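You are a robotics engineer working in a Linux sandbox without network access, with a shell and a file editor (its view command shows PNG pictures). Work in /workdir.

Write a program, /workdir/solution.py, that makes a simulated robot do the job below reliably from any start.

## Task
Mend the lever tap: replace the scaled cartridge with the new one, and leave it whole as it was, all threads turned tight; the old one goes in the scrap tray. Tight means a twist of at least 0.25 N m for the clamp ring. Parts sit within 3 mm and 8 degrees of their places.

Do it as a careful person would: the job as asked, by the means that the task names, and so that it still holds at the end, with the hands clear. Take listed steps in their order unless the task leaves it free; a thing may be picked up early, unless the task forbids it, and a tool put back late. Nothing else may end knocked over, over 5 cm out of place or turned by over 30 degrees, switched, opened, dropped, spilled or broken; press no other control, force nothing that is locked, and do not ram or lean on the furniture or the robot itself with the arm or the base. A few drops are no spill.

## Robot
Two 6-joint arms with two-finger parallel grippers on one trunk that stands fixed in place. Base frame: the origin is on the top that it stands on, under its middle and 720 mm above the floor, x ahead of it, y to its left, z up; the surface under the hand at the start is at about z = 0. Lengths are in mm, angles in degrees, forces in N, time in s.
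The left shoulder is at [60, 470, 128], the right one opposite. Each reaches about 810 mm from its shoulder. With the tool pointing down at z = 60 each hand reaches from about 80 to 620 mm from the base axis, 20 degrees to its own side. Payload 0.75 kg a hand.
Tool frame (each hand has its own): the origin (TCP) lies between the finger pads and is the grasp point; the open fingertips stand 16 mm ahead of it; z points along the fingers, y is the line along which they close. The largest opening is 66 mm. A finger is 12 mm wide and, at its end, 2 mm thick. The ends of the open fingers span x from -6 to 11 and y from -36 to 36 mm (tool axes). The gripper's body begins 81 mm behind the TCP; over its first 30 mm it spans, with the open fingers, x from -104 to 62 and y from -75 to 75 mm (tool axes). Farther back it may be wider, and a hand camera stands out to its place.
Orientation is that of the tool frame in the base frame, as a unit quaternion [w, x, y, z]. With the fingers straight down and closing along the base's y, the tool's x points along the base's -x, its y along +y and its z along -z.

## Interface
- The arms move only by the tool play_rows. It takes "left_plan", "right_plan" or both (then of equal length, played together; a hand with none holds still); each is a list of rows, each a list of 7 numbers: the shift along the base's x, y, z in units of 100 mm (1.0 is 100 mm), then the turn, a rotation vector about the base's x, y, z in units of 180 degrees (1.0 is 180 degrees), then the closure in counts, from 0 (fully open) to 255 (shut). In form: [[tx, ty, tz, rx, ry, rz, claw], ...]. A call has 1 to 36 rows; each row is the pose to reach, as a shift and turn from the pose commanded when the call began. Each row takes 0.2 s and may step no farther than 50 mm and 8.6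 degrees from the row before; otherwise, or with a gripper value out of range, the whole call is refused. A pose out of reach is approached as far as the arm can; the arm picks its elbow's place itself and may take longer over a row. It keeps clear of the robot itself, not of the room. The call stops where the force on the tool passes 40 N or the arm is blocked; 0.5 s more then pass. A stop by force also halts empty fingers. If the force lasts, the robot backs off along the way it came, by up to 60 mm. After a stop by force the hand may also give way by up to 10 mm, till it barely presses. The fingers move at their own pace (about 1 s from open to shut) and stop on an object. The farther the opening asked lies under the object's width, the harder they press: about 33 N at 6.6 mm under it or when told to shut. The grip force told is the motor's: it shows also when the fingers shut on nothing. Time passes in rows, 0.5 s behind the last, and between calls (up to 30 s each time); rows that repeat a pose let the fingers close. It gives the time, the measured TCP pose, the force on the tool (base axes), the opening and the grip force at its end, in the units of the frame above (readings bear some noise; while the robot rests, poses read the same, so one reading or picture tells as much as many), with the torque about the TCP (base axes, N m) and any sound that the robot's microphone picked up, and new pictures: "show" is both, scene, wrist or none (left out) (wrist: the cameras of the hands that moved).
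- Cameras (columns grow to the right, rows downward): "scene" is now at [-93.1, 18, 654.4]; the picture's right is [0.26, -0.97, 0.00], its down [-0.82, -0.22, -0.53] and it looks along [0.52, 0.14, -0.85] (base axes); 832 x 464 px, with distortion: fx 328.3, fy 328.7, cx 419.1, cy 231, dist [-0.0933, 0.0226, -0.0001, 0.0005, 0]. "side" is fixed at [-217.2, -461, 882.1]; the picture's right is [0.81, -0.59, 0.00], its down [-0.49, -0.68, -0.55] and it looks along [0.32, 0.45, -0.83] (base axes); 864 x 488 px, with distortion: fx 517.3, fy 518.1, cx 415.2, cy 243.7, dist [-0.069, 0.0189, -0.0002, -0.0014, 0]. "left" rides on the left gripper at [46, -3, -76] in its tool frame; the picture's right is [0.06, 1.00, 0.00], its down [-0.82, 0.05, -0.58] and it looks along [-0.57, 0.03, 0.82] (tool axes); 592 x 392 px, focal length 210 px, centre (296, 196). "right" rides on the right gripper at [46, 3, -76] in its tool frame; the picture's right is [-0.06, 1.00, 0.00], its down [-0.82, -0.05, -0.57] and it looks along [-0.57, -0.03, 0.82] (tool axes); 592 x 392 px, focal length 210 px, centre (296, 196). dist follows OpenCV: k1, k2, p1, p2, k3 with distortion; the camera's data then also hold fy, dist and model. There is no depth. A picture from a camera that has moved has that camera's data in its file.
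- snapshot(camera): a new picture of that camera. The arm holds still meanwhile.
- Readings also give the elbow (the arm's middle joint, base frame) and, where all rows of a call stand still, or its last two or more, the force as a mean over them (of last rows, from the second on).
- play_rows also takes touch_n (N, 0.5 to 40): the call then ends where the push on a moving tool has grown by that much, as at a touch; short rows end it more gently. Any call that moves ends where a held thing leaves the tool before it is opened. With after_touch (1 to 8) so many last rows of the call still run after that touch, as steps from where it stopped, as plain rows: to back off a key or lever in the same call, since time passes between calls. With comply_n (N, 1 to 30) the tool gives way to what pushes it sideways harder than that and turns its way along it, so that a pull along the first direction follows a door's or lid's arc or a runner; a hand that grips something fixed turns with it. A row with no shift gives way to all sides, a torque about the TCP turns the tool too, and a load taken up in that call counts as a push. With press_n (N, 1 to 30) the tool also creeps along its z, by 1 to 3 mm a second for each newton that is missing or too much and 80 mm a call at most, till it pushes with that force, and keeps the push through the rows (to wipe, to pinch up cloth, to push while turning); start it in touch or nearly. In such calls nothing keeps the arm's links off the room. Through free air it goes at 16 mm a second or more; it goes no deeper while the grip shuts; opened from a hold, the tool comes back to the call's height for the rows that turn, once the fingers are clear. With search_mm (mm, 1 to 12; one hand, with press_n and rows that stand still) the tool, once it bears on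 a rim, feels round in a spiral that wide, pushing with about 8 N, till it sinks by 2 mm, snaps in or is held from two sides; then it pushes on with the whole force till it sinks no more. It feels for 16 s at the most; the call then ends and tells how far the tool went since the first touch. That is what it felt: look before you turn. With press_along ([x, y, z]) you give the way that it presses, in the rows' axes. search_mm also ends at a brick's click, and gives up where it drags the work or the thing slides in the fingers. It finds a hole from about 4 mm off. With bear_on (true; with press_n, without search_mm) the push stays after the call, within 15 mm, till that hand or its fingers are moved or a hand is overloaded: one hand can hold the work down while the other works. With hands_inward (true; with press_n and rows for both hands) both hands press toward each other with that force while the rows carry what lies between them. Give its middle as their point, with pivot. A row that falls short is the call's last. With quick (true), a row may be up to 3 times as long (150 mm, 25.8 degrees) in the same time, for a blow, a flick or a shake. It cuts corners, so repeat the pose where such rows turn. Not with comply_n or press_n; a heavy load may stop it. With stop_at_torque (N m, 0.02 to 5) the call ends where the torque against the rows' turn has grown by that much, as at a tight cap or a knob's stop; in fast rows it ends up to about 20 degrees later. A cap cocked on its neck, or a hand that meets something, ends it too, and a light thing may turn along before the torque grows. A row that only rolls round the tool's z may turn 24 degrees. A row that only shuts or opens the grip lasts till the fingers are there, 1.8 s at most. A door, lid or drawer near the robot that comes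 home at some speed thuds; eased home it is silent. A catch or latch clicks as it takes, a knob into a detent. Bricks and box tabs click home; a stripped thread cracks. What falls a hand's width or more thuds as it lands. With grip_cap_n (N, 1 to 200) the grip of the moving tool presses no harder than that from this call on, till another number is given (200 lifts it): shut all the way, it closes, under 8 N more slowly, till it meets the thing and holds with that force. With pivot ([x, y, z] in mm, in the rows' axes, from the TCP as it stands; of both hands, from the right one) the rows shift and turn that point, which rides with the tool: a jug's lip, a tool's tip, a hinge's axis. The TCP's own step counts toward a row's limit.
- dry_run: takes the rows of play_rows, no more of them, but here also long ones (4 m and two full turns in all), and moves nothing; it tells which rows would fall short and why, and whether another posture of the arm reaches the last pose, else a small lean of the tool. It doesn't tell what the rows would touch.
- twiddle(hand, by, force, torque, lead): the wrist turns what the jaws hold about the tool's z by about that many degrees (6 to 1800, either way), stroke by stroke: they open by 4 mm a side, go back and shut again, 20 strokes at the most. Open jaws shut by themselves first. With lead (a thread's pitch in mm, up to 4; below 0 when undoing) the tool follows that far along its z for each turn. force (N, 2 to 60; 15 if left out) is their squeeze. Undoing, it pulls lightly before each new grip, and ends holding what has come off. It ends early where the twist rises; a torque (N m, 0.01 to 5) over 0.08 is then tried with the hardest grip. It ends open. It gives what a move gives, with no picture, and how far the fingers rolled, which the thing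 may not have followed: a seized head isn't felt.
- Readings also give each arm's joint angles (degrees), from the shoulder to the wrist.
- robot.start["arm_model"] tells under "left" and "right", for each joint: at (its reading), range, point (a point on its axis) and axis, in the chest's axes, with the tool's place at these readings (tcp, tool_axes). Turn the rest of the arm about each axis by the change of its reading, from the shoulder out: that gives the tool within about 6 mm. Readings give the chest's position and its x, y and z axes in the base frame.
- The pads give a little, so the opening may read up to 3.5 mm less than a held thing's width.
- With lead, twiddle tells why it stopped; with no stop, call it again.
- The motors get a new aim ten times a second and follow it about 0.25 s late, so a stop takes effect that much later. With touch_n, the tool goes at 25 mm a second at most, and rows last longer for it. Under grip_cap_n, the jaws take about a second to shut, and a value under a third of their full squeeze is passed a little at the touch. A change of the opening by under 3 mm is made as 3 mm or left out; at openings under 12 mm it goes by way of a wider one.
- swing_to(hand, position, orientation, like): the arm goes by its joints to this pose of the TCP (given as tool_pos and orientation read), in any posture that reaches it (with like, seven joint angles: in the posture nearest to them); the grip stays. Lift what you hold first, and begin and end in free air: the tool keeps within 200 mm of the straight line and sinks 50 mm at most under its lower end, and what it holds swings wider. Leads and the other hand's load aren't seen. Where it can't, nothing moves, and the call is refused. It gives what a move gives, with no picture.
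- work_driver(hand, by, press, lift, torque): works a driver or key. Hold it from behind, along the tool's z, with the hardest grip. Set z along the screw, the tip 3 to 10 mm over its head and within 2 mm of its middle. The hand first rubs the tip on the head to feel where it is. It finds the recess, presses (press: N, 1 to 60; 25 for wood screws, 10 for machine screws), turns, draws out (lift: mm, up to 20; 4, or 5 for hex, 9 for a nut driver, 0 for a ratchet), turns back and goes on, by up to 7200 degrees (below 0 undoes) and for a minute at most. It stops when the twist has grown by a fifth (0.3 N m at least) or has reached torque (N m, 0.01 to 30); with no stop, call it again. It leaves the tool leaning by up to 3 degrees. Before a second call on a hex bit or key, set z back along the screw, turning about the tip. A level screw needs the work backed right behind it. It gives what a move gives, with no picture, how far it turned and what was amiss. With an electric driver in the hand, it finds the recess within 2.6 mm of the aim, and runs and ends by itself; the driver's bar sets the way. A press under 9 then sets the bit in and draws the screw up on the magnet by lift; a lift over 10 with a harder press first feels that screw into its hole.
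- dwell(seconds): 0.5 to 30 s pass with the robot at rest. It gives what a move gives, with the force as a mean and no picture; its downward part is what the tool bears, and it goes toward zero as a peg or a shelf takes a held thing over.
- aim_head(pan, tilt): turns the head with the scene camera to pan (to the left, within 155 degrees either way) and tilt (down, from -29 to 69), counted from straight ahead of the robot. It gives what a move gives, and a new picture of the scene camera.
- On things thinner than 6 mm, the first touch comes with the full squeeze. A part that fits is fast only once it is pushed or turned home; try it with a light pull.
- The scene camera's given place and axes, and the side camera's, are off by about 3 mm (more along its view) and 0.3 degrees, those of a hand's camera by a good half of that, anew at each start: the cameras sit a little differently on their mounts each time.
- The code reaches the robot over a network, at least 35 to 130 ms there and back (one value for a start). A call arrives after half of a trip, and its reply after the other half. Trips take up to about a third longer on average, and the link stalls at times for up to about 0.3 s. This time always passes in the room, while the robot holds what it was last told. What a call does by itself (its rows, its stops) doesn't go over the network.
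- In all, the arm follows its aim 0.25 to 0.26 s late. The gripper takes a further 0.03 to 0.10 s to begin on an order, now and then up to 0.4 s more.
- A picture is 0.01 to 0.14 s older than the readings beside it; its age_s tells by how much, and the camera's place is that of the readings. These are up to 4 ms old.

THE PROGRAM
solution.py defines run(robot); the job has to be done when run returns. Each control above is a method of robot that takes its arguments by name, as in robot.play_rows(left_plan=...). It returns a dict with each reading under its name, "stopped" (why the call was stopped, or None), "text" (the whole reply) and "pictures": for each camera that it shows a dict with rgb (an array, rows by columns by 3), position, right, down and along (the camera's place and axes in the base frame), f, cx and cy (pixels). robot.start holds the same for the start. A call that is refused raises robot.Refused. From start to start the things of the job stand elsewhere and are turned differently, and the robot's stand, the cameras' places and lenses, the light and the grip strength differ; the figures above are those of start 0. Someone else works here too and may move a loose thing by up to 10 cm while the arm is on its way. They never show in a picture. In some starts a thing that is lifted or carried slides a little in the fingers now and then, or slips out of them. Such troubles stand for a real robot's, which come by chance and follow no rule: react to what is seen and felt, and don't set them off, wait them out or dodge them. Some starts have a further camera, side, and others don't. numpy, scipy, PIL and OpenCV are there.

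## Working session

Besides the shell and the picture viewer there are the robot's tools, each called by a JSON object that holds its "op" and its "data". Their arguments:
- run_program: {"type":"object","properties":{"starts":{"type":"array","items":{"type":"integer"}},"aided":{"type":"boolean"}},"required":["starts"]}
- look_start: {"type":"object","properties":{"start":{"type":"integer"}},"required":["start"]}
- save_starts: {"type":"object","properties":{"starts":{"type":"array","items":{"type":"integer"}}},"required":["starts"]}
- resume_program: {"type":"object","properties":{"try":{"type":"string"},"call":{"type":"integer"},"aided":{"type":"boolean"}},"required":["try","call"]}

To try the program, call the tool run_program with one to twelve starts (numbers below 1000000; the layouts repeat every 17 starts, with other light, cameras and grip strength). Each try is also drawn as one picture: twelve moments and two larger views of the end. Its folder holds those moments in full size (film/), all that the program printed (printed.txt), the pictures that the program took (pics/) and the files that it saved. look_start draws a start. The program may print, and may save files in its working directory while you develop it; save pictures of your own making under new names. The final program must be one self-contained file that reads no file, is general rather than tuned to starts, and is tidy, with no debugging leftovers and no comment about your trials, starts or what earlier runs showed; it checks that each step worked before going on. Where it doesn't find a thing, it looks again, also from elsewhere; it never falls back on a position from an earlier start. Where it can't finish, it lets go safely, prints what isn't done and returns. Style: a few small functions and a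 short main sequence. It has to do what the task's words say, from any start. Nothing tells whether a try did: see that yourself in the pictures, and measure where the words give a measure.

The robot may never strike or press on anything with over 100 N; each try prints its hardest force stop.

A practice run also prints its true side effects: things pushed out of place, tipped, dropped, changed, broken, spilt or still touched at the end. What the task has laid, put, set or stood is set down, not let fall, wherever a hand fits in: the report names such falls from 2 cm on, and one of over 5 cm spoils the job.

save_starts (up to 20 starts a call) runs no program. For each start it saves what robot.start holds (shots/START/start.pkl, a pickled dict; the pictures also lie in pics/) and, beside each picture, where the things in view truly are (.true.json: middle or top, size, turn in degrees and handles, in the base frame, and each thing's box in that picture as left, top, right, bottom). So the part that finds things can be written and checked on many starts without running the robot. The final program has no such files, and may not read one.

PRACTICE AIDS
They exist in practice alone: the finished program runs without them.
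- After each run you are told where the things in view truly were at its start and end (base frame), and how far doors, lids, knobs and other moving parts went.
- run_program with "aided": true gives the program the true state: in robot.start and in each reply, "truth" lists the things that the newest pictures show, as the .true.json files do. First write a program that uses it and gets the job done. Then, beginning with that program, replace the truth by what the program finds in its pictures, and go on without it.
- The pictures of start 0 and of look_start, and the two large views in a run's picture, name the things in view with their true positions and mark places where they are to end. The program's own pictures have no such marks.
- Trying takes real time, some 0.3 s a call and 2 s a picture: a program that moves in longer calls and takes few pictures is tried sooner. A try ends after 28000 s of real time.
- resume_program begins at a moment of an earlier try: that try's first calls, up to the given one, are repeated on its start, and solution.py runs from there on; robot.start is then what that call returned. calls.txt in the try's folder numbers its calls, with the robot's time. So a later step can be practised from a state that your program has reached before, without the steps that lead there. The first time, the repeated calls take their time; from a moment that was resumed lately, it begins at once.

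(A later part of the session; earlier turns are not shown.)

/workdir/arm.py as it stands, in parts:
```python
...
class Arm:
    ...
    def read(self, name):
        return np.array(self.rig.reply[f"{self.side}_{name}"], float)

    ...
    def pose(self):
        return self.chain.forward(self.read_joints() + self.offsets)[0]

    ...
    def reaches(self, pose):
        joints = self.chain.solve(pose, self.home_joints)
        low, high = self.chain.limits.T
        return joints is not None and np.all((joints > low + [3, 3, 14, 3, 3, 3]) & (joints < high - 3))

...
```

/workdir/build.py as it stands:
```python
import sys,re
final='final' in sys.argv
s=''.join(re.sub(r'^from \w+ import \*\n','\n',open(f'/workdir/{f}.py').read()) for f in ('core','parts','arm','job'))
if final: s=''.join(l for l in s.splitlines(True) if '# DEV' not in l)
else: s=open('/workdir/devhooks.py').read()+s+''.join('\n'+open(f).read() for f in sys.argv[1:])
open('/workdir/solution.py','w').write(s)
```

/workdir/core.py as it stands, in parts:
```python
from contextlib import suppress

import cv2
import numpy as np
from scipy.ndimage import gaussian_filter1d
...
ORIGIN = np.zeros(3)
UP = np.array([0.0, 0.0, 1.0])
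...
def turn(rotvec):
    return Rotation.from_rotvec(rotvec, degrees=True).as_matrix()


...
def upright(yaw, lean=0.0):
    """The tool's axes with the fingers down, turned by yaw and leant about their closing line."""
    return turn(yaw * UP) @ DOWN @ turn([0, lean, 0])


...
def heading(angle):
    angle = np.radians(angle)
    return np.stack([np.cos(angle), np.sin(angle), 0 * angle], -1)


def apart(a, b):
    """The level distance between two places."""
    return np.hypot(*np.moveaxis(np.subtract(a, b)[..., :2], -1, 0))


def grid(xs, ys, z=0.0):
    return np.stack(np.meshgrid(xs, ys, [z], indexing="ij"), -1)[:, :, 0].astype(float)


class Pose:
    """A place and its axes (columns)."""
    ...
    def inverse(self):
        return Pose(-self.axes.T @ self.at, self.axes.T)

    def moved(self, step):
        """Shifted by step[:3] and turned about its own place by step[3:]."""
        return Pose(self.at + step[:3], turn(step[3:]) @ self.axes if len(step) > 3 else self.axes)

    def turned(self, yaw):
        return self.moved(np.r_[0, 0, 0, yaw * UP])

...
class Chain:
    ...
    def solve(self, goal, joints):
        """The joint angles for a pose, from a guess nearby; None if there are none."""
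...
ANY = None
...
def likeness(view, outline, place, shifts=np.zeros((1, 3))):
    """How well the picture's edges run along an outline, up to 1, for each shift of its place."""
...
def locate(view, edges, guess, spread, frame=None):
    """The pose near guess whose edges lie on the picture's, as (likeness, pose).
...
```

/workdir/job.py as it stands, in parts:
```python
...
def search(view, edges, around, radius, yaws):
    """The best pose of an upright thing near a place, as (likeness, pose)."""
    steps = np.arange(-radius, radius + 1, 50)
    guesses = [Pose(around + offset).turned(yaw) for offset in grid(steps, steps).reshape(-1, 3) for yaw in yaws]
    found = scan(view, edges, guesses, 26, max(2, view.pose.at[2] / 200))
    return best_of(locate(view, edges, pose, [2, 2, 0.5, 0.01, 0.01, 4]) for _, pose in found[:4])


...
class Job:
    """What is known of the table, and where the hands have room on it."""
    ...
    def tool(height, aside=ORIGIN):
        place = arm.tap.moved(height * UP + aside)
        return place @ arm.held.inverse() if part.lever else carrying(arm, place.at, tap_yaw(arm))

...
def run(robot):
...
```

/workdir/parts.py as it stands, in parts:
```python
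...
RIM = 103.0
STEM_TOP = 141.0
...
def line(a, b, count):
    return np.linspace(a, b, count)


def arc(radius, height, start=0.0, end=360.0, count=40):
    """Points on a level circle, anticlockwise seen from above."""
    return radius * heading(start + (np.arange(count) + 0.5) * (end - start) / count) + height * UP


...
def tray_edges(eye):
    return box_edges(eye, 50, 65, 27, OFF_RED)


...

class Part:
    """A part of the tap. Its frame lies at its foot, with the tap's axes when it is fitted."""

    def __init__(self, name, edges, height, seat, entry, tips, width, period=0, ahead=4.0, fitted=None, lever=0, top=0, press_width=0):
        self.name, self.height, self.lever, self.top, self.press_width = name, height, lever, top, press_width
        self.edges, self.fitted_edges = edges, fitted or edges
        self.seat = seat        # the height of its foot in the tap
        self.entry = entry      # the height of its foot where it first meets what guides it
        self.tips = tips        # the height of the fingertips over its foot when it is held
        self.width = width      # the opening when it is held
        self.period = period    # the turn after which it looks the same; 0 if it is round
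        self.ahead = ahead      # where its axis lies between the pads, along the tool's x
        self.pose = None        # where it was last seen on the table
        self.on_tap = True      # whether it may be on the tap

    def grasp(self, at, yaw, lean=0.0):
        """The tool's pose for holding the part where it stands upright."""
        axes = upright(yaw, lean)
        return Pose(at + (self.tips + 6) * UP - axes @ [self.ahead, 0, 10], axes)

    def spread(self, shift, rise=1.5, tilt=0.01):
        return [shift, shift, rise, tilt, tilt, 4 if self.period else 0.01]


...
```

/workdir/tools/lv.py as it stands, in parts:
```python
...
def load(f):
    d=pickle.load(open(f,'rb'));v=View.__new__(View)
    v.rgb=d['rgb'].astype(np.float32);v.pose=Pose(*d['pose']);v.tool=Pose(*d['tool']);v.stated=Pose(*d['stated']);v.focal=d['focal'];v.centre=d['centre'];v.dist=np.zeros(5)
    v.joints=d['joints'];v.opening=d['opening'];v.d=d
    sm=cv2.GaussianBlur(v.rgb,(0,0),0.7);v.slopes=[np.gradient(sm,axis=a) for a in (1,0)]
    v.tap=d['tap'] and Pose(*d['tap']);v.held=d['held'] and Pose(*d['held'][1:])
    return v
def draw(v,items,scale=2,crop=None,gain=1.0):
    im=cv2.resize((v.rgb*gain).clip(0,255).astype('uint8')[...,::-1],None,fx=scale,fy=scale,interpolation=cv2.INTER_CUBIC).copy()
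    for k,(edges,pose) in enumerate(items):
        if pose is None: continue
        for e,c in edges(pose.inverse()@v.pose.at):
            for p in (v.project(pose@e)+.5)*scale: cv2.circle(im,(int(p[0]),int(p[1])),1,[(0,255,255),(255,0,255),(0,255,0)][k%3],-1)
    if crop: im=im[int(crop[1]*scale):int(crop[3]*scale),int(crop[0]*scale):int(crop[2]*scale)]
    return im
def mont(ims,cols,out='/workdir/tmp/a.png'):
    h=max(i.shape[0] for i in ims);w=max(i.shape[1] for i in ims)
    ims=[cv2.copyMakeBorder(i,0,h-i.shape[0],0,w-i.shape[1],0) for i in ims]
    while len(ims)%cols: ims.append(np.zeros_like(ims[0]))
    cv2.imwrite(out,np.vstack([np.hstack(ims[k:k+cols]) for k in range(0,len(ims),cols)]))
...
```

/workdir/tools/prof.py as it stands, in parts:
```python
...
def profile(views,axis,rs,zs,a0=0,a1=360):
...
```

View /workdir/tmp/a.png

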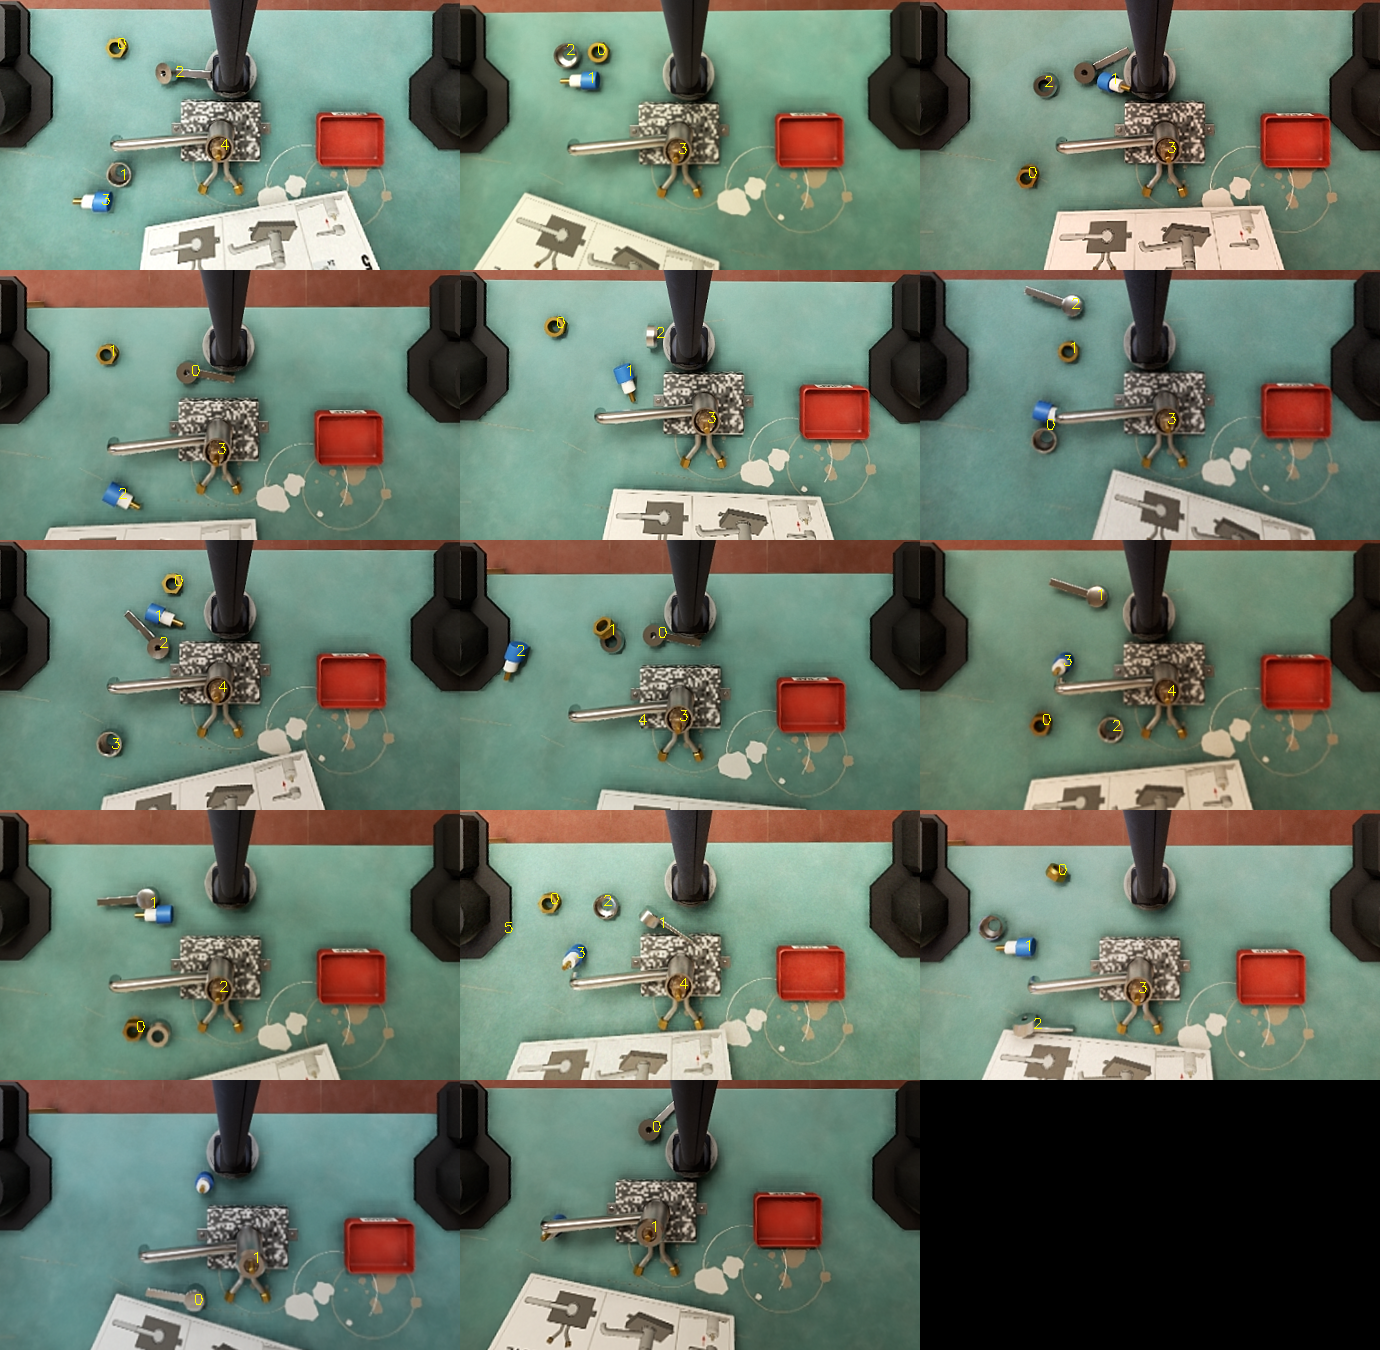

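```bash
cd /workdir && cp job.py old/job_v3a.py && cp arm.py old/arm_v3a.py && cp parts.py old/parts_v3a.py && python3 - <<'EOF'
s=open('parts.py').read()
a=s.index('class Part:')
s=s[:a]+'''def lever_edges(eye):
    return [(line([x, -92, z + 6.3], [x, -26, z], 14), ANY) for x in (7.6, -7.6) for z in (23.4, 18)
            if (eye[2] > 24) == (z > 20) or np.sign(x) * eye[0] > 0.3 * np.linalg.norm(eye)]


def turned_edges(eye, profile):
    """The rims and sides of a turned body, as far as the eye sees them. Its profile lists (radius, height)."""
    section = cv2.fillPoly(np.zeros((360, 120), np.uint8), [np.int32(4 * np.array(profile) + [0, 8])], 1)
    section, seen = cv2.erode(section, np.ones((5, 5))), []
    strokes = [arc(r, z, count=int(12 + 1.2 * r)) for r, z in profile if r]
    for (r, z), (next_r, next_z) in zip(profile, profile[1:]):
        if r == next_r and r < apart(eye, ORIGIN):
            sides = np.arctan2(eye[1], eye[0]) + np.array([1, -1]) * np.arccos(r / apart(eye, ORIGIN))
            strokes += [line(at + z * UP, at + next_z * UP, int(abs(z - next_z) / 2.5) + 2)[1:-1]
                        for at in r * heading(np.degrees(sides))]
    for stroke in strokes:
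        ways = (eye - stroke) / np.linalg.norm(eye - stroke, axis=1, keepdims=True)
        rays = stroke[:, None] + np.arange(1, 60, 0.7)[:, None] * ways[:, None]
        hidden = section[np.int32(4 * rays[..., 2] + 8).clip(0, 359), np.int32(4 * apart(rays, ORIGIN)).clip(0, 119)]
        runs = [run[k > 0:] for k, run in enumerate(np.split(stroke, np.flatnonzero(hidden.any(1))))]
        seen += [(run, ANY) for run in runs if len(run) > 2]
    return seen


PADS = np.array([4.0, 0.0, 10.0])   # the middle of the fingertips' pads, in tool axes


@dataclass(eq=False)
class Part:
    """A part of the tap. Its frame lies at its foot, with the tap's axes when it is fitted."""
    name: str
    profile: list               # its section, as (radius, height)
    top_edges: Callable         # its edges as seen from above
    fitted_edges: Callable      # those of them that show when it is in the tap
    seat: float                 # the height of its foot in the tap
    entry: float                # the height of its foot where it first meets what guides it
    tips: float                 # the height of the fingertips over its foot when it is held
    width: float                # the opening when it is held
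    waist: float = 9.5          # the height at which a leaning hand holds it
    ahead: float = PADS[0]      # where its axis lies between the pads, along the tool's x
    period: int = 0             # the turn after which it looks the same; 0 if it is round
    lever: float = 0.0          # how far its lever stands out, along -y
    press_width: float = 0.0    # the opening at which the fingertips bear on its top
    pose: Pose = None           # where it was last seen on the table
    on_tap: bool = True         # whether it may be on the tap
    upset: bool = False         # whether it may lie otherwise than upright

    def __post_init__(self):
        self.radius, self.top = np.max(self.profile, axis=0)
        self.hull = np.vstack([arc(r, z, count=24) for r, z in self.profile])
        self.spine = np.array([[0, 0, 10], [0, -self.lever, self.top - 10]])
        if self.lever:
            self.hull = np.vstack([self.hull, *(grid([-7.6, 7.6], [-self.lever], z)[:, 0] for z in (24.4, 29.8))])
        self.height = self.hull[:, 2].max()

    def edges(self, eye):
        if eye[2] > self.top + 0.4 * apart(eye, ORIGIN):
            return self.top_edges(eye)
        return turned_edges(eye, self.profile) + (lever_edges(eye) if self.lever else [])

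    def stances(self):
        """For each way in which it may rest, its poses round the origin in steps of yaw."""
        sides = [turn([0, 90 * way, 0]) @ turn(8.7 * way * UP) for way in (1, -1)] if self.lever else [turn([0, 90, 0])]
        inverted = [turn([177 if self.lever else 180, 0, 0])] if self.top < 50 else []
        for axes in [np.eye(3)] + (sides + inverted if self.upset else []):
            at = np.r_[axes[:2, 2] * self.top / 2, (self.hull @ axes[2]).min()]
            period = 360 if abs(axes[2, 2]) < 0.5 else self.period
            yield [Pose(ORIGIN).turned(yaw) @ Pose(-at, axes) for yaw in range(0, period or 1, 10)]

    def grasp(self, at, yaw, lean=0.0):
        """The tool's pose for holding the part where it stands upright."""
        axes = upright(yaw, lean)
        if abs(lean) > 15:
            return Pose(at + self.waist * UP - axes @ PADS, axes)
        return Pose(at + (self.tips + 6) * UP - axes @ [self.ahead, 0, PADS[2]], axes)

    def spread(self, shift, rise=1.5, tilt=0.01):
        return [shift, shift, rise, tilt, tilt, 4 if self.period or self.upset else 0.01]


def tap_parts():
    hub = [(0, 26.5), (20, 23.5), (21, 21), (21, 0), (6.4, 0), (0, 6)]
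    dome = [(12.5, 19), (20.8, 19), (24.25, 13.4), (24.25, 0), (22.4, 0), (22.4, 11)]
    ring = [(12.3, 19.3), (19.5, 19.3), (19.5, 0), (12.3, 0)]
    cartridge = [(0, 74), (4.3, 74), (4.3, 51.2), (12, 51.2), (12, 28.3), (17.5, 28.3), (17.5, 0), (0, 0)]
    old = Part("old cartridge", cartridge, cartridge_edges, neck_edges, 67, RIM, 39, 22.5, waist=44)
    return (Part("handle", hub, handle_edges, handle_edges, 123, STEM_TOP, 2.0, 40.5, period=360, lever=94,
                 press_width=13),
            Part("dome cover", dome, dome_edges, dome_edges, RIM, 115.5, 2.5, 47.5, press_width=29),
            Part("clamp ring", ring, ring_edges, hexagon_edges, 96, 118.5, 9.8, 35.4, period=60, ahead=0.0),
            old, replace(old, name="new cartridge", on_tap=False))
'''
open('parts.py','w').write(s)
s=open('core.py').read()
s=s.replace('from contextlib import suppress\n','from contextlib import suppress\nfrom dataclasses import dataclass, replace\nfrom typing import Callable\n')
open('core.py','w').write(s)
EOF
cat > tools/t_reach.py <<'EOF'
from lv import *
import glob
s=pickle.load(open(glob.glob('/workdir/shots/*/start.pkl')[0],'rb'))
class R: start=s
job=Job(R);arm=job.right
for at in ([0,-180],[200,-250],[150,-150],[300,-100],[200,100],[-50,-100]):
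  print(at, apart(np.array(at+[0.]),arm.shoulder).round(), np.degrees(np.arctan2(at[1]+470,at[0]-60)).round())
  for lean in (-50,-30,0,20,40):
    row=''
    for yaw in range(-90,271,30):
        ax=upright(yaw,lean);p=Pose(np.array(at+[10.])-ax@PADS,ax)
        q=arm.chain.solve(p,arm.home_joints)
        hs=[z for z in range(0,220,20) if arm.reaches(p.moved(z*UP))]
        row+='%11s'%('-' if not arm.reaches(p) else '%d/%d/%d'%(q[3],q[4],max(hs)//10))
    print('  %4d'%lean,row)
EOF
python3 build.py && cd tools && python3 t_reach.py
```

```text
[0, -180] 296.0 102.0
   -50           -   -9/99/14  -23/91/20  -38/78/20  -57/62/20  -86/46/20 -144/32/20  127/35/20   78/50/20   52/66/20   35/81/20   20/93/18          -
   -30           -   -6/79/20  -18/73/20  -29/63/20  -40/49/20  -52/32/20  -47/11/20   53/16/20   50/36/20   38/52/20   26/65/20   15/75/20          -
     0           -    0/46/20    0/46/20    0/46/20    0/47/20    0/47/20    0/47/20    0/47/20    0/47/20    0/47/20    0/46/20    0/46/20          -
    20   -14/22/20   20/23/20   30/35/20   27/48/20   20/58/20   11/65/20    3/69/20   -5/69/20  -13/64/20  -21/56/20  -28/45/20  -30/33/20  -14/22/20
    40  -125/16/20  108/21/20   67/42/20   46/58/20   31/73/20   18/84/20    5/90/20   -7/89/20  -20/82/20  -34/70/20  -50/55/20  -74/38/20 -125/16/20
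[200, -250] 261.0 58.0
   -50   -15/92/18  -29/82/20  -45/70/20  -66/56/20 -103/42/20          -   95/44/20   62/58/20   42/72/20   27/84/20   13/93/18          -  -15/92/18
   -30   -11/74/20  -23/66/20  -34/56/20  -46/42/20  -56/24/20    15/7/20   55/27/20   44/44/20   32/58/20   21/68/20   10/74/20          -  -11/74/20
     0     0/45/20    0/45/20    0/45/20    0/45/20    0/45/20    0/45/20    0/45/20    0/45/20    0/45/20    0/45/20    0/45/20          -    0/45/20
    20           -   30/41/20   24/52/20   16/60/20    7/65/20    0/66/20   -9/64/20  -17/59/20  -25/50/20  -31/39/20  -27/27/20          -          -
    40           -   55/51/20   38/64/20   24/76/20   11/84/20   -1/86/20  -13/83/20  -26/74/20  -40/62/20  -59/48/20  -89/30/20  -15/-12/2          -
[150, -150] 332.0 74.0
   -50   -8/104/12  -23/95/18  -38/81/20  -56/64/20  -84/46/20 -138/31/20  135/31/20   82/47/20   55/65/20   37/82/20   22/96/18   7/104/12  -8/104/12
   -30    -6/83/20  -17/77/20  -28/66/20  -39/51/20  -50/34/20  -46/13/20   47/14/20   49/35/20   38/52/20   27/67/20   16/77/20    5/83/20   -6/83/20
     0     0/48/20    0/49/20    0/49/20    0/49/20    0/49/20    0/49/20    0/49/20    0/49/20    0/49/20    0/49/20    0/49/20    0/48/20    0/48/20
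    20           -   29/35/20   27/48/20   20/60/20   12/68/20    4/72/20   -4/72/20  -13/68/20  -20/59/20  -27/48/20  -29/35/20  -15/23/20          -
    40           -   69/39/20   48/58/20   32/74/20   19/87/20    6/94/18   -7/94/18  -20/86/20  -33/73/20  -48/57/20  -71/38/20 -117/17/20          -
[300, -100] 441.0 57.0
   -50   -21/120/2  -35/99/18  -48/77/20  -68/53/20 -104/30/20          -   95/35/20   63/58/20   45/81/20  32/104/14          -          -  -21/120/2
   -30   -13/95/16  -23/82/20  -32/65/20  -40/46/20  -39/26/20    7/15/20   41/30/20   38/50/20   30/69/20   21/85/20   10/97/14          -  -13/95/16
     0     0/58/20    0/59/20    0/59/20    0/59/20    0/59/20    0/59/20    0/59/20    0/59/20    0/59/20    0/58/20    0/58/20          -    0/58/20
    20           -   25/50/20   21/64/20   15/76/20    7/85/20    0/87/18   -9/83/20  -16/74/20  -22/61/20  -25/47/20  -18/34/20          -          -
    40           -   52/53/20   38/75/20   26/95/18   14/111/8   -1/117/4 -16/108/10  -29/91/20  -41/71/20  -55/48/20  -77/23/20   -41/-4/2          -
[200, 100] 587.0 76.0
   -50           -          -          -  -50/79/18  -64/47/20  -88/16/20   91/14/20   65/44/20   51/77/20          -          -          -          -
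   -30           -          -          -  -30/77/12  -30/52/20  -17/34/20   14/33/20   30/50/20   30/75/14          -          -          -          -
     0      0/85/6     0/86/6     0/86/6     0/87/4     0/88/4     0/89/4     0/89/4     0/88/4     0/87/4     0/86/6     0/86/6     0/85/6     0/85/6
    20           -   17/58/20   20/76/12          -          -          -          -          -          -  -20/78/10  -18/60/20   -8/48/20          -
    40           -   48/44/20   41/75/16          -          -          -          -          -          -  -41/77/16  -47/47/20  -41/20/20          -
[-50, -100] 386.0 107.0
   -50           -   -8/114/6 -24/103/14  -38/86/20  -54/66/20  -80/46/20 -131/28/20  139/26/20   84/44/20   57/64/20   39/84/20  25/102/16          -
   -30           -   -5/90/18  -16/83/20  -27/71/20  -37/55/20  -45/36/20  -40/16/20   36/15/20   46/34/20   38/53/20   28/70/20   17/82/20          -
     0           -    0/53/20    0/53/20    0/53/20    0/53/20    0/53/20    0/54/20    0/54/20    0/53/20    0/53/20    0/53/20    0/53/20          -
    20   -15/27/20   12/26/20   26/37/20   26/50/20   20/63/20   13/73/20    4/78/20   -3/79/20  -12/74/20  -19/64/20  -25/52/20  -26/38/20  -15/27/20
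    40  -104/16/20  111/14/20   69/37/20   48/58/20   34/77/20   21/93/20   8/102/12  -6/103/12  -20/94/18  -32/79/20  -47/60/20  -66/39/20 -104/16/20
```

```bash
cd /workdir/tools && cat > q.py <<'EOF'
from lv import *
import re,glob
ims=[]
for s in (50,44,47,33):
    d=f'/workdir/runs/029_start{s}';L=open(d+'/log.txt').read()
    m=re.search(r'#\d+ tray \S+ \[(.*?)\] (\S+)',L);tray=Pose([float(x) for x in m[1].split()]).turned(float(m[2]))
    n=int(re.search(r'#(\d+) tray below',L)[1]);v=load(d+'/v%03d.pkl'%n)
    sc,p=locate(v,tray_edges,tray,[4,4,.5,.01,.01,3]);print(s,sc,v.tool.at,[round(float(likeness(v,[e],p)[0]),2) for e in tray_edges(p.inverse()@v.pose.at)])
    ims.append(draw(v,[(tray_edges,p)],1))
mont(ims,2)
EOF
python3 q.py
```

```text
50 0.23531938490718965 [139.5 177.3 169.9] [0.28, 0.0, 0.64, 0.03]
44 0.31051487927918714 [182.  172.  171.3] [0.24, 0.0, 0.72, 0.29]
47 0.4039866187925408 [133.3 273.9 175.6] [0.67, 0.0, 0.64, 0.31]
33 0.25657666808051854 [138.9 179.6 169.7] [0.63, 0.0, 0.1, 0.3]
```

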